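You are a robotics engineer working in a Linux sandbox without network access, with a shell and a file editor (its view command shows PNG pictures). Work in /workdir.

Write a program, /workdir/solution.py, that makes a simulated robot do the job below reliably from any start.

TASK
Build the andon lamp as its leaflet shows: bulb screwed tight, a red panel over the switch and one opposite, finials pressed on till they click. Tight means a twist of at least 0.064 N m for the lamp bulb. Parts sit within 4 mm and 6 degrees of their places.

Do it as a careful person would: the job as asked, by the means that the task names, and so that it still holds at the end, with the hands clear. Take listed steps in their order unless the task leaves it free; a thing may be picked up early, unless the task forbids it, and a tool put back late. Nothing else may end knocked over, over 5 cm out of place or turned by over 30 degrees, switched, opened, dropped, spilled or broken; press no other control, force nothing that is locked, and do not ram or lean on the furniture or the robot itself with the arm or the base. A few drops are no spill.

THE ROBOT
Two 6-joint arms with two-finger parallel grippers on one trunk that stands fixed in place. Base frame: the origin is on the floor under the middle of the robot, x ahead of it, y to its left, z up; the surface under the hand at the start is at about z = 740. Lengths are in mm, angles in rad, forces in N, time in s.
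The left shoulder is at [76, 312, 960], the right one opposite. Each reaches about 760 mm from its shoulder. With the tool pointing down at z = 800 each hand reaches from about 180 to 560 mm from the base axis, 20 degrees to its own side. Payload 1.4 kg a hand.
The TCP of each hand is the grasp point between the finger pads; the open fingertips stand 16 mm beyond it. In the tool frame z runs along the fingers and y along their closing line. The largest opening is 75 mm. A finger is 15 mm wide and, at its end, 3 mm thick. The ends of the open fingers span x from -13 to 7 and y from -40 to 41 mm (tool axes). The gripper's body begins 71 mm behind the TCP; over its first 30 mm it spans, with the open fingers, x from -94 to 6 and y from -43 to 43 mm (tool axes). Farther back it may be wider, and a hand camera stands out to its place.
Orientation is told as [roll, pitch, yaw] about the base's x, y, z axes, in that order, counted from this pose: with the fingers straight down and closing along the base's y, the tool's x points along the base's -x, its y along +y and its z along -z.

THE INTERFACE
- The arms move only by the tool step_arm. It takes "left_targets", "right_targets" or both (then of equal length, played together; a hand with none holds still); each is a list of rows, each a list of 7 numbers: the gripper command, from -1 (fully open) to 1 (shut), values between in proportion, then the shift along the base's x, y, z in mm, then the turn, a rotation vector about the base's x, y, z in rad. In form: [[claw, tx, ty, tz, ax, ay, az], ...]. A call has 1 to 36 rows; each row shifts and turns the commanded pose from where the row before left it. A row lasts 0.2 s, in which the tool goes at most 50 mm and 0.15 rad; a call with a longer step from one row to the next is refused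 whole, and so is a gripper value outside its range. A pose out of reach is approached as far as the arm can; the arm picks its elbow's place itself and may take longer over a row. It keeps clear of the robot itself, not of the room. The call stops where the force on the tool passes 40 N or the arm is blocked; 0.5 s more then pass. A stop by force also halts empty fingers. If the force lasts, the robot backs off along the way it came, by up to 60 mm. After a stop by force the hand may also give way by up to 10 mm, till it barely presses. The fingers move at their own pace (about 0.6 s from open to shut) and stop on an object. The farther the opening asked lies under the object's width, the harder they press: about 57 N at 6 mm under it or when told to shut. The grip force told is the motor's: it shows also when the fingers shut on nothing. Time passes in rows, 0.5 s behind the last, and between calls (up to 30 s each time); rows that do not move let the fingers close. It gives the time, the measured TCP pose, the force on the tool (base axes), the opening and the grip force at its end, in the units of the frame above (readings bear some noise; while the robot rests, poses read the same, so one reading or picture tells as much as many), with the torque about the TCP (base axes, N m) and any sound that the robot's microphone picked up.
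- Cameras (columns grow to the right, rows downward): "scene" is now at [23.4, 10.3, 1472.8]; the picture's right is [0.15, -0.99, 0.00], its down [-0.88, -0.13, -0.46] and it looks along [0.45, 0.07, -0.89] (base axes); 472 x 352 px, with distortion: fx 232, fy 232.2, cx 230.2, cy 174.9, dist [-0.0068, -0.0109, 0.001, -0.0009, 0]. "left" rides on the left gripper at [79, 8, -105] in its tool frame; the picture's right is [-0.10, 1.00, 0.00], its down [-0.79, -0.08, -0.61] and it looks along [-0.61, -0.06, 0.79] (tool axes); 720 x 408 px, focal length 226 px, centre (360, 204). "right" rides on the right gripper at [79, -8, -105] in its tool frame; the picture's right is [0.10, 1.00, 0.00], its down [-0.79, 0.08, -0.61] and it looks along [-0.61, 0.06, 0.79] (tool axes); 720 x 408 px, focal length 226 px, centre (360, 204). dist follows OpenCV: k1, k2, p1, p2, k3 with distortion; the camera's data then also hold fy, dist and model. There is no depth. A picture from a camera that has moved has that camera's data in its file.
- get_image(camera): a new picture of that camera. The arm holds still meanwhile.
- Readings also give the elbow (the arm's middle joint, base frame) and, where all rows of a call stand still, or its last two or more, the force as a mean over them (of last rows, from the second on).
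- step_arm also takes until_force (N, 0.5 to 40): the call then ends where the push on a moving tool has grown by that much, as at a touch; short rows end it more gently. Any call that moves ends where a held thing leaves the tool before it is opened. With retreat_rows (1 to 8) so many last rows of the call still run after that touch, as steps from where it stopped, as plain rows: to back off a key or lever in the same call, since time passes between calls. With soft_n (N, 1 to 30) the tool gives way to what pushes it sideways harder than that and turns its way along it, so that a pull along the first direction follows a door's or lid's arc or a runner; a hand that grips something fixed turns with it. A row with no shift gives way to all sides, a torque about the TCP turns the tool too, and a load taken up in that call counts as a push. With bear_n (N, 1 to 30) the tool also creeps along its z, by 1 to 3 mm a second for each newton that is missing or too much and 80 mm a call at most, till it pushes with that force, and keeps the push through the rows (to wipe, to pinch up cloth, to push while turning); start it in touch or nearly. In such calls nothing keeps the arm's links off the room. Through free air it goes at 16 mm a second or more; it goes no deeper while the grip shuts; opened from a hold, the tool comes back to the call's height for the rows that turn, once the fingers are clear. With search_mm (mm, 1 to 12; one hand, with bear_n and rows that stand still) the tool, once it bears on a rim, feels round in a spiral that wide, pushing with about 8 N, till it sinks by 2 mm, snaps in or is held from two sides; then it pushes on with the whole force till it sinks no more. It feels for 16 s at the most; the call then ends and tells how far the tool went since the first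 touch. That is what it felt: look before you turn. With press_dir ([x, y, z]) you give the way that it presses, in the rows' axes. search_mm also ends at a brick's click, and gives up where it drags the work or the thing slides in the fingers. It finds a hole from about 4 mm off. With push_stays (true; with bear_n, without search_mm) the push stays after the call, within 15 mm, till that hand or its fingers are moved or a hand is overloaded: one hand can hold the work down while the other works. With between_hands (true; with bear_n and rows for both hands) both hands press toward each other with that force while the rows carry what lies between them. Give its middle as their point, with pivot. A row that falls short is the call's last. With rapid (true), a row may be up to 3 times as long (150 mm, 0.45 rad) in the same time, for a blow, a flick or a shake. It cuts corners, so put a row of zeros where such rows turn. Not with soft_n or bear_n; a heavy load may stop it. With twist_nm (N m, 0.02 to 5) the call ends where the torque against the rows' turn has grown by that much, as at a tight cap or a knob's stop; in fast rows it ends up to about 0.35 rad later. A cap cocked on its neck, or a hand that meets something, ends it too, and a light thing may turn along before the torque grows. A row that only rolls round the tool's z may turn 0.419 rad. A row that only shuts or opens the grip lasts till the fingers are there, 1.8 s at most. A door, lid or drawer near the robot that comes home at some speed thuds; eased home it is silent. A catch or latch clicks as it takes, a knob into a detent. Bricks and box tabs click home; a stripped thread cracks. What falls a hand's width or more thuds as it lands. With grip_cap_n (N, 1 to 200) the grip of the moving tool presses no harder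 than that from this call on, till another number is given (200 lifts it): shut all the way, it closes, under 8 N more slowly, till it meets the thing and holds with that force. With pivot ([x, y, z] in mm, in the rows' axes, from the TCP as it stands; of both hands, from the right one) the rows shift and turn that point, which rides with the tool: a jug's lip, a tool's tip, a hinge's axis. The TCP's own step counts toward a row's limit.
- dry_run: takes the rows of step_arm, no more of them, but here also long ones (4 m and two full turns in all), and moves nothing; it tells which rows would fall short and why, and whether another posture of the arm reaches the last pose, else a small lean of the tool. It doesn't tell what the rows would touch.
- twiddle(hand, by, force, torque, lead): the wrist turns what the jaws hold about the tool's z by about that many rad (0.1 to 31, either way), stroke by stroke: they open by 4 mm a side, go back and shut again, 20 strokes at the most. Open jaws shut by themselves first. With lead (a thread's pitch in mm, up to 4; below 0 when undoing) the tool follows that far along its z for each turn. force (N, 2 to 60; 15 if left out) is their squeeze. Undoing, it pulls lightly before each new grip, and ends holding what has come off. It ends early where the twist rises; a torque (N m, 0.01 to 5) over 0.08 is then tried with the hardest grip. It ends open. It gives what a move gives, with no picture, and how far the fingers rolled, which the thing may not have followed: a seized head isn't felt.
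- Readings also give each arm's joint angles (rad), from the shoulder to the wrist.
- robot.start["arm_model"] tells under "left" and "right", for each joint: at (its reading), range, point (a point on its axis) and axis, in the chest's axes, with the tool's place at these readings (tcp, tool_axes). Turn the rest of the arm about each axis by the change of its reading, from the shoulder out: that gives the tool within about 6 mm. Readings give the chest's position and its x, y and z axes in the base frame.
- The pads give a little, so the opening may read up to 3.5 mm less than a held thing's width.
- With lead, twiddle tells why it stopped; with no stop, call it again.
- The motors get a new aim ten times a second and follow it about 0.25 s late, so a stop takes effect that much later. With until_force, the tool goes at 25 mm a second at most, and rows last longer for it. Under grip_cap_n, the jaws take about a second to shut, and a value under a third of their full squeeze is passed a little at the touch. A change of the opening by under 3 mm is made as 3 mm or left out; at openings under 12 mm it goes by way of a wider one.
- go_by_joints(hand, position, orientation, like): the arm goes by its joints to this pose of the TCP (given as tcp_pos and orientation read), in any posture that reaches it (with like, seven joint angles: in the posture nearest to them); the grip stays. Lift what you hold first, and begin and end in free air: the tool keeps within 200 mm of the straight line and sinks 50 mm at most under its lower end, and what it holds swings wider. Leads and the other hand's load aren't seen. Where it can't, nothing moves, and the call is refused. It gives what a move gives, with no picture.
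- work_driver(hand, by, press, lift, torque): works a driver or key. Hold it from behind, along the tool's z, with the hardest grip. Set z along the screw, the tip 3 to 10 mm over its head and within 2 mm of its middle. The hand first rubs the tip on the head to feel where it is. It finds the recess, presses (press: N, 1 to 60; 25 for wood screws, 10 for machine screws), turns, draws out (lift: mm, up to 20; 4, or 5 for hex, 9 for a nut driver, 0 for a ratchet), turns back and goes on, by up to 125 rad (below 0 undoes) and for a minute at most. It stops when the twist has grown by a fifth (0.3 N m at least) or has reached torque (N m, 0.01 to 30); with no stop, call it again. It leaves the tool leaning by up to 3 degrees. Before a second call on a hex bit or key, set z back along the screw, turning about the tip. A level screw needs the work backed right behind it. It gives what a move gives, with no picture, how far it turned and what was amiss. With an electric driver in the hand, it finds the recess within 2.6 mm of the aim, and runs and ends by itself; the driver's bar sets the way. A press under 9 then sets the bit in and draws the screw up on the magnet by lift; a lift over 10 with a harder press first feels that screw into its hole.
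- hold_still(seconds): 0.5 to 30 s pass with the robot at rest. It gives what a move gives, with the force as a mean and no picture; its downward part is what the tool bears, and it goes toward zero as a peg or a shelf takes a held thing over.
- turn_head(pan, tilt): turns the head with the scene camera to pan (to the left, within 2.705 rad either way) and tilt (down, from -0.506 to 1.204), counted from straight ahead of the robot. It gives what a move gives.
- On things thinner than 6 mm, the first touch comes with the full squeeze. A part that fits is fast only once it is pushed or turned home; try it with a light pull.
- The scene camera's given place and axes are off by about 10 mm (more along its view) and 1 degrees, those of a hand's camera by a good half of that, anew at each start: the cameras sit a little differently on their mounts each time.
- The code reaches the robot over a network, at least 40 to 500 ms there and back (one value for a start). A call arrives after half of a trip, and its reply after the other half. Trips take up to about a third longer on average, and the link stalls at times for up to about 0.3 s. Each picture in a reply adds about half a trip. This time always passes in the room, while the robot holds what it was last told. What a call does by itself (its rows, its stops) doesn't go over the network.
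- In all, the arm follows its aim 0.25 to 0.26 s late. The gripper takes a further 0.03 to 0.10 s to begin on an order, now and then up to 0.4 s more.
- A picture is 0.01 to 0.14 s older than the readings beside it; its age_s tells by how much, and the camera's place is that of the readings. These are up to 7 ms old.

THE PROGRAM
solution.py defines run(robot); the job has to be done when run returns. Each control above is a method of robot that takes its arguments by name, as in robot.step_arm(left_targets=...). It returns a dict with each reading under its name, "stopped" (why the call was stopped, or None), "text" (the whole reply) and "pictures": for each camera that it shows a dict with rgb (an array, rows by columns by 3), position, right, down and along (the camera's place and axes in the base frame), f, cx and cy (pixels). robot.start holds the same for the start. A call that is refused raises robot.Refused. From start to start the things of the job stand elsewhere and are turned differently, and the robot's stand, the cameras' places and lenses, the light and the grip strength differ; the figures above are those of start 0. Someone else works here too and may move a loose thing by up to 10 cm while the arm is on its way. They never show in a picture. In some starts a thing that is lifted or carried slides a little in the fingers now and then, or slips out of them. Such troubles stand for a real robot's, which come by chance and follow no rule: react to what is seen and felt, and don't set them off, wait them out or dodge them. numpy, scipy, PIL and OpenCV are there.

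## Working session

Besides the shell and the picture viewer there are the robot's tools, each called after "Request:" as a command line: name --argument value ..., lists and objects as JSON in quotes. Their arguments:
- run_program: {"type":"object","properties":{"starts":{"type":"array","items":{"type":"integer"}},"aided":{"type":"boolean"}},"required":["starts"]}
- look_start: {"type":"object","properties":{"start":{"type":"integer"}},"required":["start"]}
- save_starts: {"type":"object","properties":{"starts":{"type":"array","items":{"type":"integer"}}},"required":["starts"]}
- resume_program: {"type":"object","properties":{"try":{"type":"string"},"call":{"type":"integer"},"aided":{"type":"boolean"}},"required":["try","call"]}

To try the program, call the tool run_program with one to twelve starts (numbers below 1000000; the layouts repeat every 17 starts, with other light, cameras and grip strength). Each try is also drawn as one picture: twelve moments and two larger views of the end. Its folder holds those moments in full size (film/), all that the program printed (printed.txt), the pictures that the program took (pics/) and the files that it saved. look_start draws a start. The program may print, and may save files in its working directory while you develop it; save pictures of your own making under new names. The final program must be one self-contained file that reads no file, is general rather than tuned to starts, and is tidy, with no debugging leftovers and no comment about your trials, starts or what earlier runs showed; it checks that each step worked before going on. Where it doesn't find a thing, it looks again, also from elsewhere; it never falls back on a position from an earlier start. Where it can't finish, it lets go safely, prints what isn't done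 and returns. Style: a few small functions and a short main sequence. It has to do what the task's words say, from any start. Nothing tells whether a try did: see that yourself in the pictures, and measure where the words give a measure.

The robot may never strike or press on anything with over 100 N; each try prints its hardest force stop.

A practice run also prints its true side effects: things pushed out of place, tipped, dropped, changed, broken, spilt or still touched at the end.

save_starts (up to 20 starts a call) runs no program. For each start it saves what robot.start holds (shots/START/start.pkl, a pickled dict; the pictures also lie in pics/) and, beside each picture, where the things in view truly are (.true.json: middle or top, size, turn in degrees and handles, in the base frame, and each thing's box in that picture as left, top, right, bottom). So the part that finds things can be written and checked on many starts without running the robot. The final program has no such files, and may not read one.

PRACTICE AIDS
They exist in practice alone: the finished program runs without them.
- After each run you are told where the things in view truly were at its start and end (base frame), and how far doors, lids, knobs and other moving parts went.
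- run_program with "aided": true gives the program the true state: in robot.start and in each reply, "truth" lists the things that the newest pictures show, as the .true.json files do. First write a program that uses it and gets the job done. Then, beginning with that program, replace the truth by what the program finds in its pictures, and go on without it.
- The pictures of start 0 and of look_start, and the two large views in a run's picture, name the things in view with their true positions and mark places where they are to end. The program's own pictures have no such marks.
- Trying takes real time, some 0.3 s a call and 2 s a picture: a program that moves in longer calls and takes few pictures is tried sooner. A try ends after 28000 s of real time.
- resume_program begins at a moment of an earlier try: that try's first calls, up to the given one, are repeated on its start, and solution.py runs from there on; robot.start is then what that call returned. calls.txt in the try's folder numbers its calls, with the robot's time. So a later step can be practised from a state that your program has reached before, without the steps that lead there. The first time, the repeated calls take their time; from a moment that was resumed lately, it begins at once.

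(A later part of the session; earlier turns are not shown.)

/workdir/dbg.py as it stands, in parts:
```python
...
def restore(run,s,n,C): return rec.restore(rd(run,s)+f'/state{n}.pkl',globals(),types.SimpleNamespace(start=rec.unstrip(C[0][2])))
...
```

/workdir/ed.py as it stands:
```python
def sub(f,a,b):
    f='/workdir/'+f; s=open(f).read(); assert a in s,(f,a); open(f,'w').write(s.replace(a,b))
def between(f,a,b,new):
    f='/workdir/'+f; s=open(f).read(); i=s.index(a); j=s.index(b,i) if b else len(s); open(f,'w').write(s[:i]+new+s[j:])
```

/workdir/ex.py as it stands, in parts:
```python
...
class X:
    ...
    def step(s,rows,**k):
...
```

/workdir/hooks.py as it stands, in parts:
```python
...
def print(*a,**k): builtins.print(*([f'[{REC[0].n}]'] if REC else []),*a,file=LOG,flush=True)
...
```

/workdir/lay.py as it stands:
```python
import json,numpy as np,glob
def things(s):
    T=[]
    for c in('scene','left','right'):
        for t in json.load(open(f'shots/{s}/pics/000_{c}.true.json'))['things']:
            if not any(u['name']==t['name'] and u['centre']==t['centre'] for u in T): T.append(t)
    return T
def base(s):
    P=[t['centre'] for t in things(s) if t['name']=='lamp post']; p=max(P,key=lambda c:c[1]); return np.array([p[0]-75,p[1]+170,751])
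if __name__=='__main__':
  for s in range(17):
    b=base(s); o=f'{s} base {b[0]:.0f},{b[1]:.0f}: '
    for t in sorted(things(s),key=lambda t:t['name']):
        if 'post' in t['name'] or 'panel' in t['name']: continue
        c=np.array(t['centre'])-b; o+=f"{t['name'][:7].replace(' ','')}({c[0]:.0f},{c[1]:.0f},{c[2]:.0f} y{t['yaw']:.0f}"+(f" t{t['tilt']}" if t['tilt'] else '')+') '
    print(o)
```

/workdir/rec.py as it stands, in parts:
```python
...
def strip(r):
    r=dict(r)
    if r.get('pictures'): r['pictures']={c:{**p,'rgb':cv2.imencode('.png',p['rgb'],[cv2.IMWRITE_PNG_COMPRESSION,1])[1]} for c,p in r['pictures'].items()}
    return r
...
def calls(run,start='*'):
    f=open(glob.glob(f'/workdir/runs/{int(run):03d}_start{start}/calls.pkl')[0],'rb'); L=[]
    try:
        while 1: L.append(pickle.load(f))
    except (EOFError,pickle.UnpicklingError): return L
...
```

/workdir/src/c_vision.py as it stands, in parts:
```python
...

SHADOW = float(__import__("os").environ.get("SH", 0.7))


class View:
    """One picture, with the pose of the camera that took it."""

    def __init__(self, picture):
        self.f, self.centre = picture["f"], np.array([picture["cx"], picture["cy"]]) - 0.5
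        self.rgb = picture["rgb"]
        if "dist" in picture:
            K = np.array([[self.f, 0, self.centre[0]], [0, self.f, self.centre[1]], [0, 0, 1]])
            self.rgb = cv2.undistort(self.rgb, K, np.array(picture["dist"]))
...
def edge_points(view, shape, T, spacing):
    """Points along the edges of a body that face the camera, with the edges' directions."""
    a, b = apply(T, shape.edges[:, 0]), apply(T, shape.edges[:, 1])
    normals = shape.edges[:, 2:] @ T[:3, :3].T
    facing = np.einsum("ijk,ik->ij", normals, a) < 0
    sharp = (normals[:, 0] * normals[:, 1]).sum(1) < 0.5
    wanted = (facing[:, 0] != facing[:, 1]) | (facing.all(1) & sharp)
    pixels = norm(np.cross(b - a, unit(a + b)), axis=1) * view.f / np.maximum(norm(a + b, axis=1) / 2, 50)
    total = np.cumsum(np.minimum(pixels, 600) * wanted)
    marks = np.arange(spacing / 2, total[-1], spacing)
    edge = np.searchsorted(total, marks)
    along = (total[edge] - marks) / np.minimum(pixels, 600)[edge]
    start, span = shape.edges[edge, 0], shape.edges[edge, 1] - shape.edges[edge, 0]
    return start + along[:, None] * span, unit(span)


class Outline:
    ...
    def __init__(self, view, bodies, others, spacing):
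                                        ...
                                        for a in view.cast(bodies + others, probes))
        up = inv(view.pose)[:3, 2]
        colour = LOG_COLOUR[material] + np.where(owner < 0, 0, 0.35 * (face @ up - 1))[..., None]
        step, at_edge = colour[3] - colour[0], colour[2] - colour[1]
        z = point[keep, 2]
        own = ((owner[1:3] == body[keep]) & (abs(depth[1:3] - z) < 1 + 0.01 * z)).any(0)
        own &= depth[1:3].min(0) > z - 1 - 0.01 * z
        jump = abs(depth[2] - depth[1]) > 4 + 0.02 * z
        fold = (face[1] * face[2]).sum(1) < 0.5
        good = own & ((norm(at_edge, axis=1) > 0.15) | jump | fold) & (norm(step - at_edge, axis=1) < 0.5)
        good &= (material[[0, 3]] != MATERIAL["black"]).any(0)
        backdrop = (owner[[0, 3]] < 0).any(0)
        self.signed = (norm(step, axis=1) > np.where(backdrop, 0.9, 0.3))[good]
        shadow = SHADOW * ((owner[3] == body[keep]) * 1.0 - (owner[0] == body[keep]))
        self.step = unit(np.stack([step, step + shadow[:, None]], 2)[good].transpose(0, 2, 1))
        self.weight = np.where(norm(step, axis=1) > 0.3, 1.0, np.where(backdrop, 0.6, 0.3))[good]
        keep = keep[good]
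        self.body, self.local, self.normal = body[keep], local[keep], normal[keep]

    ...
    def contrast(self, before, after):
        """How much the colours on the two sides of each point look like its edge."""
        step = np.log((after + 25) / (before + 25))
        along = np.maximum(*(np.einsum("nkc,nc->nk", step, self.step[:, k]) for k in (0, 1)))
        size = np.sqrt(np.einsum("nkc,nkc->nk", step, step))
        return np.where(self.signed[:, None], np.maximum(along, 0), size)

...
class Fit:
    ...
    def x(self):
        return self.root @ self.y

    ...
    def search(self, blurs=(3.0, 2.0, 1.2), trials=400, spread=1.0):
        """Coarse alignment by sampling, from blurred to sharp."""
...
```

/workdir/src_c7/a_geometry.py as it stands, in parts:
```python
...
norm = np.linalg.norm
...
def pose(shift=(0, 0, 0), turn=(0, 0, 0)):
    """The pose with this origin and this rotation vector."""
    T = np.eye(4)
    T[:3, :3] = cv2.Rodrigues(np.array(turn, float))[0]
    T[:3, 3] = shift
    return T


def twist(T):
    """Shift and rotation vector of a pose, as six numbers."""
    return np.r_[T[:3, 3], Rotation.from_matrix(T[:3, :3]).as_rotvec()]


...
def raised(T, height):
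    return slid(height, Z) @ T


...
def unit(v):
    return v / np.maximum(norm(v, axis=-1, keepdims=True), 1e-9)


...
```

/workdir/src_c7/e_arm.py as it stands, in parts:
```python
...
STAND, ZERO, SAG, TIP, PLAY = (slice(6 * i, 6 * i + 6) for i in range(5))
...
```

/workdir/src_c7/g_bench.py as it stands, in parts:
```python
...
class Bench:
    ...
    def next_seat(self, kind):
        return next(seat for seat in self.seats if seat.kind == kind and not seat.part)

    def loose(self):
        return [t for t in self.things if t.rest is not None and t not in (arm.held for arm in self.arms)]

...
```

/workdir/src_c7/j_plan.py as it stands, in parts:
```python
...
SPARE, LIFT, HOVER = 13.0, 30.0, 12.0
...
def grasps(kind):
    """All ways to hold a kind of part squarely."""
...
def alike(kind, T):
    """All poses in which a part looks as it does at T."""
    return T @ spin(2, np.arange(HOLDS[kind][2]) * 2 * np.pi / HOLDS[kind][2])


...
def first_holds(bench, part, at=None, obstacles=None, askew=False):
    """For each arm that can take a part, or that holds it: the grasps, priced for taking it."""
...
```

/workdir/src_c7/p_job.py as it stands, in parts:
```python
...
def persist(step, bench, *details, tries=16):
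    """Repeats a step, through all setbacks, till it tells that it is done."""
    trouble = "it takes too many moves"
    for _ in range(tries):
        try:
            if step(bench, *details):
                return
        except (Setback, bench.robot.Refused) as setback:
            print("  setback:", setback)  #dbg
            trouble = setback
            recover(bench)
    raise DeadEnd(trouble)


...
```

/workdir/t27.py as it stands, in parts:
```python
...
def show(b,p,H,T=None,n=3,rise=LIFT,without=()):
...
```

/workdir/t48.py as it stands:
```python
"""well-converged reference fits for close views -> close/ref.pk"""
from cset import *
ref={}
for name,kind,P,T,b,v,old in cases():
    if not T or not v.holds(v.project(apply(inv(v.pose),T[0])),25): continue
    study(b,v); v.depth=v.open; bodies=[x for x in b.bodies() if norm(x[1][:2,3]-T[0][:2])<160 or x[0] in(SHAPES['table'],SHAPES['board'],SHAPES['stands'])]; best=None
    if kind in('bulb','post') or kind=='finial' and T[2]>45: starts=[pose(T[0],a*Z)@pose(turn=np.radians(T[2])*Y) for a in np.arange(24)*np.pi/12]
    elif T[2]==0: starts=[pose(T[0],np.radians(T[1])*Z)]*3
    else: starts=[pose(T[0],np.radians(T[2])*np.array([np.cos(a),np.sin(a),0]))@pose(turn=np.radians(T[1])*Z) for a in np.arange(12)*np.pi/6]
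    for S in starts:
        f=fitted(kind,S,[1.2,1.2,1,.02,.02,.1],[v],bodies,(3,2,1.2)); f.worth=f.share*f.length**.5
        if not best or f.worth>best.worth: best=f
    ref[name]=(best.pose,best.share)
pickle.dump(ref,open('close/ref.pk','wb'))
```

```bash
cd /workdir && export OMP_NUM_THREADS=1 && cat > t53.py <<'E'
from dbg import *
import t27
C=rec.calls(22,60); b,_=restore(22,60,339,C)
print(twist(b.base.pose),b.arms[0].stand[:3,3],[(t.kind,t.pose[:3,3].round()) for t in b.loose()])
p=[t for t in b.things if t.kind=='cream panel' and not t.seated][0]; seat=b.next_seat(p.kind)
opt=first_holds(b,p); print([(a.name,len(h)) for a,h in opt])
for a,h in opt:
    print(sorted({(int(m[0]),int(m[2])) for m in h['middle']}), np.unique(np.degrees(np.arctan2(h['tool'][:,0,2],-h['tool'][:,2,2])).round()))
    for drop in seat.drops:
        for T in alike(p.kind,raised(seat.pose,drop)): t27.show(b,p,h,T,n=2,rise=seat.entry+HOVER-drop)
print('any'); t27.show(b,p,grasps(p.kind),seat.pose,n=3,rise=seat.entry+HOVER)
E
python t53.py; python lay.py | cut -c1-150; cat t26.py
```

```text
[-47.4    0.93   0.    -0.    -0.     0.08] [-490.01 -111.76 -751.  ] [('plain rail', array([-51., 275.,   5.])), ('plain rail', array([-35., 519.,  -2.])), ('lipped rail', array([-51., 365.,  11.])), ('lipped rail', array([-50., 410.,  11.])), ('finial', array([ -62., -208.,    9.])), ('finial', array([ -75., -118.,    9.])), ('finial', array([ 96., -32.,   9.])), ('finial', array([ 134., -371.,   -2.]))]
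[]
any
left 4.0 tilt 35 [0.54 0.54 0.54 0.43 0.24] [16. 16. 16. 16. 16.] above 126.0 []
left 4.0 tilt 35 [0.52 0.52 0.51 0.39 0.18] [16. 16. 16. 16. 16.] above 141.0 []
left 4.0 tilt 40 [0.58 0.58 0.58 0.47 0.29] [16. 16. 16. 16. 16.] above 141.0 []
right 4.0 tilt 45 [0.54 0.55 0.56 0.43 0.26] [14. 14. 14. 16. 16.] above 141.1 []
right 4.0 tilt 40 [0.48 0.49 0.49 0.36 0.14] [16. 16. 16. 16. 16.] above 141.0 []
right 4.0 tilt 40 [0.5  0.51 0.52 0.39 0.2 ] [13. 11. 12. 16. 16.] above 126.0 []
0 base 440,50: battery(-183,-67,8 y159) brassf(12,-107,9 y-174) bulbho(-192,-248,15 y-104) lampbu(19,-360,16 y30 t90) lipped(43,424,11 y-82) lipped(-5
1 base 490,0: battery(138,41,4 y91 t38) brassf(-42,146,9 y93) bulbho(-184,-199,15 y-123) lampbu(-164,-284,16 y55 t90) lipped(73,358,11 y-75) lipped(-6
2 base 490,50: battery(174,38,-3 y89) brassf(30,-136,9 y150) bulbho(149,-223,11 y140 t11) lampbu(7,-457,13 y-71 t123) lipped(41,366,11 y-6) lipped(-13
3 base 490,50: battery(-43,-264,8 y-60) brassf(-116,-17,9 y110) bulbho(-188,-240,15 y-138) lampbu(-182,-360,16 y23 t90) lipped(34,356,11 y177) lipped(
4 base 440,150: battery(-130,52,8 y-76) brassf(125,-204,9 y-29) bulbho(-176,-26,15 y-44) lampbu(-164,-288,16 y-79 t90) lipped(-50,365,11 y0) lipped(-1
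5 base 440,-50: battery(-123,-253,8 y-76) brassf(-222,-11,-3 y-128 t90) bulbho(-214,-114,14 y127 t15) lampbu(114,-319,16 y-60 t90) lipped(-88,373,11 y
6 base 440,50: battery(-198,-178,8 y178) brassf(142,-66,-3 y-71 t104) bulbho(-61,-238,15 y-59) lampbu(15,-373,16 y-14 t90) lipped(59,419,11 y40) lippe
7 base 490,-50: battery(-159,-39,8 y-147) brassf(-16,-154,9 y-28) bulbho(162,-180,10 y-108 t12) lampbu(10,-411,16 y-99 t90) lipped(-50,365,11 y0) lipp
8 base 490,150: battery(-180,-81,8 y75) brassf(-121,47,9 y-85) bulbho(-92,-154,15 y-159) lampbu(4,-380,16 y62 t90) lipped(-5,472,-2 y-176 t90) lipped(
9 base 490,100: battery(-177,-156,8 y-167) brassf(-62,-207,9 y-7) bulbho(-99,-270,15 y-21) lampbu(-6,-383,16 y14 t90) lipped(-50,365,11 y0) lipped(-50
10 base 490,150: battery(-96,-182,8 y107) brassf(-204,-196,9 y-2) bulbho(8,-238,15 y125) lampbu(-62,-325,16 y74 t90) lipped(-50,365,11 y0) lipped(-43,
11 base 440,50: battery(-169,-201,8 y92) brassf(-177,-12,9 y-116) bulbho(-35,-211,15 y-37) lampbu(19,-388,16 y66 t90) lipped(-80,330,11 y174) lipped(-
12 base 490,0: battery(-168,-86,8 y9) brassf(-128,77,9 y95) bulbho(-199,-261,15 y99) lampbu(-67,-408,16 y-18 t90) lipped(-146,392,11 y-177) lipped(-12
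13 base 440,50: battery(-170,-245,8 y171) brassf(111,-188,9 y-135) bulbho(8,-270,15 y100) lampbu(122,-289,16 y86 t94) lipped(-57,483,0 y31) lipped(-50
14 base 440,0: battery(118,72,8 y-126) brassf(-201,20,9 y93) bulbho(-19,-220,15 y151) lampbu(88,-402,16 y24 t90) lipped(-161,367,11 y90) lipped(-32,39
15 base 440,100: battery(-103,-213,8 y-64) brassf(-175,6,9 y139) bulbho(-198,-182,15 y-60) lampbu(-185,-303,16 y-61 t90) lipped(69,382,11 y89) lipped(
16 base 490,150: battery(-61,-214,8 y-109) brassf(152,-138,-2 y15) bulbho(-194,-130,15 y50) lampbu(-170,-335,16 y175 t90) lipped(13,410,11 y-53) lippe
"""planner-only run of the whole job, with the real flow"""
import builtins,t16
from t16 import *
G=fake.__globals__['Bench'].__init__.__globals__
def tl(T,h): return round(np.degrees(np.arccos(-(T@h['tool'])[2,2].clip(-1,1))))
def carry(b,m,seat=None):
    global o
    if m.cost==np.inf: o+=' --'; raise Setback('none')
    p=m.part; sk=m.hold['width']>m.hold['narrow']
    if m.cost>7 or m.rest is not None: o+=f" {p.kind[:3]}{'>%d'%m.rest if m.rest is not None else ':'}{m.arm.name[0]}{m.cost:.0f}({tl(p.pose,m.hold)},{tl(m.goal,m.hold)}{' sk'*int(sk)})"
    if m.rest is not None: p.pose=m.ends; p.rest=m.rest
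    else: p.pose=seat.pose; p.seated=True; p.rest=None; seat.part=p
def slide_base(b,goal):
    global o
    m=best_move(b,b.base,first_holds(b,b.base),goal[None],0); o+=f' base{goal[0,3]:.0f}:{m.cost:.0f}'; b.base.pose=goal
G.update(carry=carry,slide_base=slide_base,print=lambda *a:0)
for s in map(int,sys.argv[1:]):
    b=fake(s); b.robot.Refused=KeyError; o=''; t0=time.time()
    try: persist(make_room,b,tries=9)
    except DeadEnd: o+=' ROOM!'
    o+=' |'
    for seat in b.seats:
        if any(t.kind==seat.kind and not t.seated for t in b.things):
            try: persist(fill,b,seat,tries=4)
            except DeadEnd: o+=f' {seat.kind.upper()}!'; b.things.remove([t for t in b.things if t.kind==seat.kind and not t.seated][0])
    print(s,lay.base(s)[:2],'%.0fs'%(time.time()-t0),o,flush=True)
```

```bash
cd /workdir && export OMP_NUM_THREADS=1 && cat > t53.py <<'E'
from dbg import *
import t27
C=rec.calls(22,60); b,_=restore(22,60,339,C)
print([a.errors[ZERO]*1e3 for a in b.arms], twist([t for t in b.things if t.kind=='leaflet'][0].pose))
p=[t for t in b.things if t.kind=='cream panel' and not t.seated][0]; print(twist(p.pose))
t27.show(b,p,grasps(p.kind),n=8)
E
python t53.py; cat t16.py
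```

```text
[array([  1.63,  -0.74,  -0.76, -97.68,  -7.17,  25.3 ]), array([ -2.33,  -0.55,   5.87,  24.68,  14.65, -41.27])] [192.25 -32.21 -11.     0.     0.    -0.01]
[ 53.   170.    62.     0.     0.     1.57]
right 4.0 tilt 80 [0.08 0.21 0.3  0.08 0.07] [-6. -6. -6. -0.  1.] above 24.6 [('base', -3), ('post', -1), ('post', -6)]
right 4.0 tilt 85 [0.01 0.21 0.32 0.02 0.02] [-6. -6. -7. -6.  0.] above 14.5 [('base', -7), ('post', 0), ('post', -6)]
right 4.0 tilt 85 [-0.02  0.21  0.32  0.01  0.02] [-6. -7. -7. -6. -6.] above -0.5 [('base', -7), ('post', 0), ('post', -7)]
right 4.0 tilt 85 [0.12 0.24 0.32 0.13 0.13] [-5. -7. -7. -5. -5.] above -0.5 [('base', -7), ('post', 0), ('post', -7)]
right 4.0 tilt 85 [0.13 0.24 0.32 0.13 0.14] [-5. -7. -7. -5. -1.] above 14.5 [('base', -7), ('post', 0), ('post', -7)]
right 4.0 tilt 90 [0.03 0.22 0.33 0.05 0.06] [-8. -7. -7. -8. -6.] above 5.0 [('base', -7), ('post', 1), ('post', -6)]
right 4.0 tilt 95 [-0.01  0.2   0.31  0.03  0.06] [-7. -8. -6. -7. -7.] above -7.6 [('base', -6), ('post', 0), ('post', -7)]
right 4.0 tilt 90 [0.14 0.25 0.33 0.15 0.16] [-7. -8. -7. -7. -7.] above 5.0 [('base', -7), ('post', -1), ('post', -7)]
from dat import *
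def fake(s):
    st=pickle.load(open(f'shots/{s}/start.pkl','rb')); b=Bench(types.SimpleNamespace(start=st)); v=View(st['pictures']['scene']); O=pose(-lay.base(s))
    for a in b.arms: a.stand=O; a.q=a.aim=PARKED
    if not b.find_board(v): v.pose=O@v.told
    for a in b.arms: a.stand=O; a.errors[9]=float(os.environ.get('J4',0))
    b.find_leaflet(v)
    for t in [t for t in lay.things(s) if 'finial' not in t['name']]+pickle.load(open('/workdir/finials.pkl','rb'))[s]:
        k=NAMES[t['name']]
        if k=='post' or 'panel' in k: continue
        T=pose(np.array(t['centre'])-lay.base(s),np.radians(t['yaw'])*Z)
        if t['tilt']>60: T=T@pose(turn=np.radians(t['tilt'])*(X if 'rail' in k else Y))
        elif t['tilt']>25: T=T@pose(turn=-np.radians(t['tilt'])*X*np.sign(np.sin(np.radians(t['yaw'])))*-1)
        else: T=raised(T,max(0,-Obstacles([(SHAPES[k],np.eye(4)) for k in ("table","board")]).clearance(SHAPES[k],T[None],4)[0]))
        b.things.append(Thing(k,T)); b.things[-1].rest=0
    return b
if __name__=='__main__':
  for s in map(int,sys.argv[1:]):
    b=fake(s); o=''; t0=time.time()
    for seat in lamp_seats(b.base)[:-3]:
        parts=[t for t in b.things if t.kind==seat.kind and not t.seated]
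        opts=[first_holds(b,p) for p in parts[:2]]
        pl,p=min([(seat.best_move(b,p,op),p) for p,op in zip(parts,opts)],key=lambda a:a[0].cost)
        if np.isfinite(pl.cost):
            g=pl.hold['tool']; tl=lambda T:round(np.degrees(np.arccos(-(T@g)[2,2].clip(-1,1))))
            if pl.cost>8 or len(sys.argv)<3: o+=f' {p.kind[:3]}:{pl.arm.name[0]}{pl.cost:.0f}({tl(p.pose)},{tl(pl.goal)})'
        else: o+=f" {p.kind[:3].upper()}:--{''.join(a.name[0] for op in opts for a,_ in op)}"
        p.pose=seat.local; p.seated=True; seat.part=p
    print(s,lay.base(s)[:2],'%.0fs'%(time.time()-t0),o,flush=True)
```

```bash
cd /workdir && for s in 52 60 63 65; do awk -v s=$s '/== (red|cream)/{p=1} /== plain/{p=0} p' runs/022_start$s/log.txt | python -c "
import sys,re
o=''
def f(t,idx): v=[float(x) for x in t.split()]; return ','.join('%.0f'%v[i] if i>1 else '%.1f'%v[i] for i in idx)
for l in sys.stdin:
    if '==' in l: print(o); o='$s '+' '.join(l.split()[2:3]+re.findall(r'\[ *-?\d+\. +-?\d+\.\]',l))+': '
    m=re.search(r'move.*(left|right).*None \[(.*?)\]',l)
    if m: o+='\n   '+m[1][0]+'t'+m[2].split()[1]+' '
    m=re.search(r'near \[(.*?)\] \[(.*?)\]',l)
    if m: o+='near '+f(m[1],[0,1,2])+' lead '+f(m[2],[0,1])
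    m=re.search(r' in \[(.*?)\] \[(.*?)\]',l)
    if m: o+=' IN '+f(m[1],range(6))
    m=re.search(r' down \[(.*?)\]',l)
    if m: o+=' d'+f(m[1],[2])
    m=re.search(r' over .*\(array\(\[(.*?)\]\), (\S+), (\d+)',l)
    if m: o+='true '+f(m[1].replace(',',' '),[0,1,2])+' t'+m[3]+' '
    if 'setback' in l and 'grasp' not in l: o+=' FAIL'
print(o)
"; done
```

```text
52 red [55.  0.]: 
   rt50. true 0.8,1.4,0 t0 true -0.0,0.9,-1 t1 near -0.8,-0.8,3 lead -0.1,-1.0 IN 1.1,0.7,-5,12,-11,1 FAIL
   rt50. true 1.4,1.0,-0 t0 true 0.2,0.4,-1 t1 near -0.5,-1.0,-1 lead -0.1,-1.0 IN 1.3,-0.2,-1,15,-12,1 FAIL
   rt50. true 0.2,2.2,-1 t1 true -2.4,1.6,-4 t1 near 0.3,-0.5,-2 lead -0.1,-1.0 IN -0.6,-1.3,-1,13,-13,2 FAIL
   rt50. true 0.3,2.0,0 t1 true -0.1,1.4,-0 t1 near -0.1,1.8,-4 lead 0.1,1.0 IN -0.6,-2.5,-19,-31,16,-6 d42 d26 d12 d1 d0
52 red [-55.   0.]: 
   lt35. true 0.2,0.4,-0 t0 true 0.2,1.0,0 t0 near 0.3,-1.6,-5 lead -0.1,-1.0 IN -0.1,0.0,-11,8,2,-1 d48 d30 d12 d-0
52 cream [ 0. 55.]: 
   lt30. true 0.8,0.1,0 t0 true 0.2,0.0,0 t0 near 0.5,-0.6,1 lead -1.0,0.1 IN -0.1,0.3,-3,-6,-17,4 FAIL
   lt30. true 0.6,0.3,-0 t0 true 1.1,0.2,0 t0 near 0.5,0.5,1 lead -1.0,0.1 IN -0.4,-0.5,-4,-4,-14,-0 FAIL
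   lt30. true 0.7,-0.5,0 t0 true 0.5,-0.1,0 t0 near -1.0,0.3,1 lead -1.0,0.1 IN 0.4,0.2,-3,-1,-16,-0 FAIL
   lt30. true 0.6,0.0,1 t0 true 0.7,-0.5,1 t0 near 0.7,0.0,-0 lead 1.0,-0.1 IN 0.4,0.1,-12,-2,12,-4 d44 d29 d17 d3 d1 d-1
52 cream [  0. -55.]: 
   lt45. true 0.9,0.1,1 t1 true 1.3,-0.2,0 t0 near 1.3,-0.5,-2 lead 1.0,-0.1 IN -0.3,0.1,-16,5,15,-7 d42 d28 d14 d2 d-1

60 red [55.  0.]: 
   lt45. true 0.2,-0.3,-1 t0 true -0.5,-0.1,-1 t1 near -1.1,0.5,0 lead 0.1,-1.0 IN 0.6,-1.5,-10,3,-4,-1 d43 d28 d21 d21 FAIL
   lt45. true -0.7,0.3,-1 t1 true -0.9,-0.2,-1 t0 near -0.8,0.9,0 lead 0.1,-1.0 IN -0.3,-2.0,-11,6,8,2 d43 d28 d22 d21 d19
60 red [-55.   0.]: 
   lt40. true 1.2,-1.9,-0 t0 true 0.6,-1.2,0 t0 near -0.2,0.5,2 lead 0.1,-1.0 IN -0.7,-0.7,-10,11,6,1 d46 d30 d14 d-0
60 cream [ 0. 55.]: 
   lt30. true 0.9,-0.6,-1 t0 true 1.1,-0.5,0 t1 near 0.3,-0.3,0 lead -1.0,-0.1 IN -0.9,-0.1,-6,3,-15,-0 d45 d33 d12 d0
60 cream [  0. -55.]: 
60 end: 

63 red [55.  0.]: 
   rt55. true 0.7,0.0,0 t0 true -0.1,0.5,0 t1 near -1.0,-1.4,1 lead -0.0,-1.0 IN 1.1,0.5,5,18,-32,6 FAIL
   rt55. true 0.1,0.6,1 t1 true 0.5,0.1,1 t1 near -0.1,-0.9,-8 lead 0.0,1.0 IN -0.5,0.4,-15,-18,9,-1 d43 d28 d14 d2 d0
63 red [-55.   0.]: 
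   lt30. true 0.1,-2.3,-0 t1 true 0.4,-2.0,0 t0 near -0.6,0.0,4 lead -0.0,-1.0 IN -0.8,0.5,-15,14,12,4 d42 d25 d9 d-0
63 cream [ 0. 55.]: 
   lt30. true 2.5,-0.9,0 t1 true 2.1,-0.7,0 t0 near -0.2,-0.4,1 lead -1.0,0.0 IN 0.3,-0.0,-3,-8,-21,2 FAIL
   lt30. true 2.6,-0.7,0 t0 true 1.8,-0.6,1 t1 near -0.2,-0.5,2 lead -1.0,0.0 IN -0.3,0.8,-5,0,-10,2 FAIL
   lt30. true 1.8,-0.3,-0 t1 true 2.3,-0.2,1 t0 near -0.6,-0.5,1 lead 1.0,-0.0 IN -0.0,-0.2,-13,3,15,-3 d45 d31 d17 d4 d-0
63 cream [  0. -55.]: 
   lt45. true 1.1,-0.1,2 t1 true 1.1,-1.1,1 t1 near -0.1,-0.4,-0 lead 1.0,-0.0 IN 0.8,-0.4,-16,10,16,-1 d44 d28 d13 d-0

65 red [55.  0.]: 
   rt50. true 0.7,0.5,1 t0 true -0.3,0.3,1 t0 near 0.5,0.1,0 lead 0.0,-1.0 IN 0.1,0.5,-7,12,-4,1 d44 d28 d12 d0
65 red [-55.   0.]: 
   lt35. true -0.5,-1.2,-0 t0 true -0.3,-1.5,1 t1 near -0.5,-0.8,-2 lead -0.0,1.0 IN -0.8,2.0,-6,-8,-3,4 d46 d32 d21 d2 d-1
65 cream [ 0. 55.]: 
   lt30. true 1.3,-0.6,0 t0 true 0.4,-1.0,1 t1 near -0.7,0.7,2 lead -1.0,-0.0 IN 0.5,-0.7,-4,-5,-18,5 FAIL
   lt30. true 0.3,-0.5,0 t0 true 0.4,-0.7,1 t1 near 0.0,1.1,-2 lead -1.0,-0.0 IN 0.2,-1.0,-2,-7,-22,-1 FAIL
   lt30. true 0.6,-0.8,0 t0 true 0.6,-1.0,1 t0 near 0.0,0.0,-2 lead -1.0,-0.0 IN 0.0,0.3,-2,-7,-18,1 FAIL
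   lt30. true 0.8,-0.9,0 t0 true 1.1,-0.1,0 t1 near -0.3,0.3,3 lead 1.0,0.0 IN -1.0,-0.7,-13,-1,24,-4 d46 d33 d20 d8 d-1
65 cream [  0. -55.]: 
   lt45. true 2.5,-1.2,2 t0 true 1.5,-1.4,1 t1 near -0.2,-0.5,-0 lead -1.0,-0.0 IN -3.2,0.9,-0,-2,-11,2 FAIL
   lt45. true 1.7,-1.5,2 t0 true 2.0,-0.1,1 t1 near -0.7,1.0,2 lead -1.0,-0.0 IN -0.0,0.2,-3,-10,-20,3 FAIL
   lt45. true 1.1,-1.0,1 t0 true 2.3,-0.6,1 t0 near 1.3,0.1,-3 lead 1.0,0.0 IN 0.8,0.9,-10,-2,15,-1 d48 d36 d16 d-1
```

```bash
cd /workdir && cat > ins.sh <<'E'
# ins.sh RUN FROM-regex TO-regex starts...
r=$1; a=$2; b=$3; shift 3
for s in "$@"; do awk -v a="== ($a)" -v b="== ($b)" '$0~a{p=1} $0~b{p=0} p' runs/$(printf %03d $r)_start$s/log.txt | python -c "
import sys,re
o=''
def f(t,idx): v=[float(x) for x in t.split()]; return ','.join('%.0f'%v[i] if i>1 else '%.1f'%v[i] for i in idx)
for l in sys.stdin:
    if '==' in l: o+='\n$s '+l.split()[2][:4]+','.join(re.findall(r'-?\d+(?=\.[ \]])',l))+':'
    m=re.search(r'move.*(left|right).*None \[(.*?)\]',l)
    if m: o+=' '+m[1][0]+'t'+m[2].split()[1][:-1]
    m=re.search(r'near \[(.*?)\] \[(.*?)\]',l)
    if m: o+=' n'+f(m[1],[0,1])+(' l%+.0f%+.0f'%tuple(float(x) for x in m[2].split()[:2])).replace(' l+0+0','').replace('-0','').replace('+0','')
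    m=re.search(r' in \[(.*?)\] \[(.*?)\]',l)
    if m: o+=' IN '+f(m[1],range(3))
    m=re.search(r' down \[(.*?)\]',l)
    if m: o+=' d'+f(m[1],[2])
    m=re.search(r' press (\d+) \[(.*?)\](.*)',l)
    if m and (int(m[1]) in (4,14) or 'snap' in m[3]): o+=' p'+m[1]+':'+f(m[2],[2])+'!'*('snap' in m[3])
    if 'setback' in l and 'grasp' not in l: o+=' FAIL'+('' if 'go in' in l else '('+l.split('setback:')[1].strip()[-40:]+')')
print(o.strip())
"; done
E
chmod +x ins.sh; ./ins.sh 22 plain xx 52 63 65 | cut -c1-330; ./ins.sh 22 "battery|post" "holder|red" 52 53 55 56 57 58 60 63 64 65 | cut -c1-200
```

```text
52 plai0,55: lt15 n0.4,0.4 IN 0.2,-0.3,-7 d11 d-0
52 plai0,-55: lt20 n-0.3,-0.2 IN -0.7,0.1,-12 d4 d-1
52 lipp55,0: lt30 n-0.3,0.3 IN 2.4,-0.6,-2 FAIL lt30 n1.0,-1.2 IN -1.3,0.0,-9 d-2
52 lipp-55,0: lt20 n0.5,-1.6 IN -0.3,-0.6,-7 d-1
52 fini55,55: lt25 FAIL(the finial lies otherwise than it seemed) rt40 n1.0,0.8 IN 1.1,1.8,-7 p4:-1 p14:-6 FAIL(e commanded pose is now the measured one) rt40 n-1.2,-0.2 IN -0.0,2.0,-0 p4:3 p14:-6 FAIL(e commanded pose is now the measured one) rt40 n0.3,3.0 IN 1.1,5.8,9 p4:1 p14:-8 FAIL(e commanded pose is now the measured one) 
52 end:
63 plai0,55: lt15 n0.2,-0.4 IN -1.0,0.7,-12 d4 d-1
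63 plai0,-55: lt35 n0.0,0.0 IN 1.5,-0.6,-5 FAIL lt34 n-1.0,0.8 IN 3.5,-3.5,-2 FAIL lt35 n-0.8,-0.4 IN 0.8,-0.4,-7 d9 d1 d-1
63 lipp55,0: lt20 n0.2,1.3 IN -0.4,-0.7,-6 FAIL lt20 n0.7,-0.1 IN 0.1,-0.1,-11 d-1
63 lipp-55,0: lt15 FAIL(ipped rail lies otherwise than it seemed) lt15 n0.4,-0.7 IN 0.0,-0.8,-9 d-2
63 fini55,55: rt40 FAIL(the finial lies otherwise than it seemed) rt40 n-0.6,1.0 IN 0.5,0.8,-8 p4:-0 p14:-4 FAIL(e commanded pose is now the measured one) rt40 n-1.9,-1.1 IN 1.2,0.7,-8 p4:-1 p14:-6 FAIL(e commanded pose is now the measured one) rt40 n-0.6,0.5 IN 0.3,-0.0,-4 p4:0 p14:-5 FAIL(e commanded pose is now the measured o
63 fini55,-55: rt90 FAIL(the finial lies otherwise than it seemed) rt25 n-0.6,-0.0 IN 0.3,-1.0,-5 p4:-0 p14:-6 p20:-8!
63 fini-55,55: rt50 n-0.5,0.2 IN -0.2,-0.6,-7 p4:-0 p14:-4 FAIL(e commanded pose is now the measured one) rt50 n0.9,-0.7 IN 0.6,1.7,-6 p4:-0 p14:-4 FAIL(e commanded pose is now the measured one) rt55 n1.1,0.1 IN 0.3,1.4,-4 p4:-1 p14:-5 FAIL(e commanded pose is now the measured one) rt45 n0.6,0.4 IN -0.1,-0.2,-7 p4:-0 p14:-4 FAIL
65 plai0,55: lt20 n-1.4,0.3 IN 0.1,-2.1,-1 FAIL lt20 n1.7,-0.7 IN -0.2,0.3,-7 d8 d-0
65 plai0,-55: rt15 n-0.1,-1.1 IN 0.2,0.9,-6 d10 d-1
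65 lipp55,0: lt35 n-0.2,-0.3 IN 0.6,-0.0,-9 d0
65 lipp-55,0: lt20 n0.0,0.1 IN 0.4,-0.4,-4 FAIL lt20 n0.2,0.4 IN 0.9,-0.7,-8 d-0
65 fini55,55: lt30 n1.2,0.6 IN -0.1,-0.7,-7 p4:0 p14:-2 p26:-11!
65 fini55,-55: rt25 n0.6,0.2 IN -0.3,0.7,-7 p4:-1 p14:-4 p17:-5!
65 fini-55,55: lt15 n0.6,0.1 IN 0.3,0.0,-6 p4:1 p14:-0 p23:-4!
65 fini-55,-55: rt70 FAIL(the finial lies otherwise than it seemed) rt15 n0.2,-0.7 IN 0.7,0.7,-6 p4:0 p14:-2 p17:-3!
65 end:
52 batt0,0: lt5 n-0.3,1.1 l+1+1 IN -0.6,-0.0,-8
52 post55,55: rt35 n-0.3,0.0 l+1-1 IN 0.1,0.1,-14 d-1
52 post55,-55: rt20 n-1.6,-0.5 l-1+1 IN -4.6,3.1,0 FAIL rt20 n2.5,0.4 l+1-1 IN -1.1,1.0,-14 d-0
52 post-55,55: rt20 n1.0,-0.5 l-1-1 IN -5.4,-4.7,-1 FAIL rt20 n0.2,-1.1 l-1+1 IN 0.0,-0.3,-10 d-1
52 post-55,-55: rt15 n-0.6,-0.9 l-1-1 IN -0.7,0.6,-9 d0
53 batt0,0: lt0 n-0.9,-0.6 l+1+1 IN 2.8,0.9,-0 FAIL lt1 n0.8,-0.5 l-1-1 IN -0.8,-0.1,-8 d8 d5
55 batt0,0: lt10 FAIL(he battery lies otherwise than it seemed) FAIL(the battery is not where it was) lt10 FAIL(the battery is not where it was) lt10 n0.4,-0.5 l-1+1 IN -0.4,-0.7,-8
56 batt0,0: rt0 n1.3,1.7 l+1-1 IN -0.4,-0.8,-8
57 batt0,0: lt0 n0.1,-0.1 l+1-1 IN 0.2,-0.2,-10
58 batt0,0: rt0 n-0.5,0.1 l-1-1 IN -0.2,-0.1,-6
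60 batt0,0: lt0 n-0.9,0.0 l-1+1 IN -1.1,-0.7,-8
60 post55,55: lt55 n-0.4,0.2 l-1+1 IN -2.0,0.3,-7 d1 d-0
60 post55,-55: rt35 n0.3,0.9 l-1+1 IN 0.8,-0.7,-14 d0
60 post-55,55: rt35 n1.4,0.1 l-1-1 IN -1.2,-2.8,-12 d1 d1 d-1
60 post-55,-55: rt20 n-0.7,-0.4 l-1+1 IN 0.3,-0.2,-10 d0
63 batt0,0: rt5 FAIL(the battery is not where it was) rt5 n0.2,0.6 l-1-1 IN -0.9,0.1,-8
63 post55,55: rt40 n0.1,-0.2 l-1+1 IN -0.3,0.0,-10 d-0
63 post55,-55: rt20 n0.1,0.7 l-1+1 IN -0.1,-0.5,-9 d0
63 post-55,55: rt20 n0.2,-1.4 l-1-1 IN -0.1,2.3,-7 d3 d2 d0 d1
63 post-55,-55: rt20 n-0.4,0.1 l-1+1 IN -0.5,-0.1,-8 d1 d1 d-0
64 batt0,0: lt0 FAIL(the battery is not where it was) lt0 FAIL(the battery is not where it was) lt0 FAIL(the battery is not where it was) lt0 n0.3,0.6 l+1+1 IN -0.2,-0.3,-8
65 batt0,0: rt0 n-1.9,-1.4 l+1-1 IN -0.2,-0.6,-9
65 post55,55: rt30 n-0.9,-0.6 l-1+1 IN -0.8,-0.4,-9 d-0
65 post55,-55: rt20 n0.2,-0.4 l+1-1 IN -0.3,0.1,-13 d-0
65 post-55,55: rt20 n0.3,0.4 l+1-1 IN -1.2,0.1,-12 d0
65 post-55,-55: rt15 n-0.8,-0.1 l-1+1 IN -0.5,0.0,-9 d0
```

```bash
cd /workdir && for s in 52 60 63 65; do grep -E "stroke|  bulb" runs/022_start$s/log.txt | python -c "
import sys,re
o='$s'
for l in sys.stdin:
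    if 'strokes' in l: o+=' '+' '.join(x[:5] for x in l.split()[2:])
    elif 'stroke' in l: o+=' '+l.split()[2][0]
    else:
        m=re.search(r'bulb (\S+) (\S+) .*?array\(\[(.*?)\]\), (\S+),',l); o+='%s/%s/%s'%(m[1],m[3].split(',')[2].strip(),m[4][:-2])
print(o)"; done; ls runs/022_start65; cat runs/022_start65/printed.txt | head -20
```

```text
52 left 2.356 -0.97 F2.36/78./60 F2.36/77./-76 F2.36/76./149 F2.36/75./14 F2.35/74./-121 F2.36/73./104 F2.36/72./-31 F2.36/71./-165 T0.04/71./-163 T0.03/71./-163
60 left 2.356 -1.0 F2.36/78./22 F2.35/77./-113 F2.36/76./114 F2.35/75./-20 F2.35/74./-153 F2.36/73./73 F2.35/72./-61 F2.36/71./167 T0.2/71./156 T0.03/71./158
63 left 2.356 -0.97 F2.36/78./56 F2.36/77./-79 F2.36/76./148 F2.35/75./13 F2.36/74./-122 F2.35/73./103 F2.36/72./-32 T2.32/71./-165 T0.06/71./-168
65 right 2.356 -1.0 F2.36/78./6 F2.35/77./-126 F2.36/76./99 F2.36/75./-35 F2.35/74./-169 F2.35/73./56 F2.36/72./-79 F2.35/71./147 T0.05/71./143 T0.05/71./144
calls.pkl
calls.txt
film
film.png
log.txt
pics
printed.txt
prog.py
solution.py
state202.pkl
state218.pkl
state233.pkl
state249.pkl
state25.pkl
state265.pkl
state286.pkl
state309.pkl
state355.pkl
state394.pkl
state418.pkl
state450.pkl
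state467.pkl
state490.pkl
state514.pkl
state52.pkl
state535.pkl
state557.pkl
state82.pkl
state99.pkl
filled 19 of 19
```

```bash
cd /workdir && export OMP_NUM_THREADS=1
python - <<'E'
from ed import *
sub('src/c_vision.py','''SHADOW = float(__import__("os").environ.get("SH", 0.7))


class View:''','''class View:''')
sub('src/c_vision.py','''        shadow = SHADOW * ((owner[3] == body[keep]) * 1.0 - (owner[0] == body[keep]))
        self.step = unit(np.stack([step, step + shadow[:, None]], 2)[good].transpose(0, 2, 1))
''','''        shadow = 0.8 * (owner[3] == body[keep]) - 0.8 * (owner[0] == body[keep])
        self.steps = unit(np.array([step, step + shadow[:, None]])[:, good])
''')
sub('src/c_vision.py','''np.einsum("nkc,nc->nk", step, self.step[:, k]) for k in (0, 1))''','''np.einsum("nkc,nc->nk", step, expected) for expected in self.steps)''')
sub('src/c_vision.py','''look like its edge."""''','''look like its edge, with or without a shadow."""''')
sub('src/c_vision.py','(norm(step - at_edge, axis=1) < 0.5)','(norm(step - at_edge, axis=1) < 0.65)')
sub('src/c_vision.py','(normals[:, 0] * normals[:, 1]).sum(1) < 0.5','(normals[:, 0] * normals[:, 1]).sum(1) < 0.6')
sub('src/c_vision.py','(face[1] * face[2]).sum(1) < 0.5','(face[1] * face[2]).sum(1) < 0.6')
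E
python t48.py && (python t49.py bulb holder > /tmp/a.txt & python t49.py finial battery > /tmp/b.txt; wait; cat /tmp/a.txt /tmp/b.txt)
```

```text
bulb 16 0.611
   [ 11.   14.4 -28.  -13.5  13.2  32.    0.4  19.8  16.   31.2] 0.618
   [ 10.2  14.4 -28.  -13.5  13.2  32.    0.4  19.8  16.   31.2] 0.634
   [ 10.2  14.4 -28.  -13.5  13.2  32.    0.4  19.8  16.   31.2] 0.634
holder 13 0.701
   [ 55.6 -14.5  -7.2  26.   14.8  17.1] 0.726
   [ 55.6 -14.5  -7.2  26.   14.8  17.1] 0.729
   [ 55.6  -14.5   -7.2   26.    14.8   17.35] 0.732
finial 13 0.746
   [15.6 -9.1  1.8 14.   9.6  9.2] 0.755
   [15.6 -9.1  1.8 14.   9.6  9.2] 0.756
   [15.6 -9.1  2.  14.   9.6  9.2] 0.764
battery 16 0.827
   [45.2 29.6 16.2] 0.834
   [45.2 29.6 16.2] 0.836
   [45.2 29.6 16.2] 0.836
```

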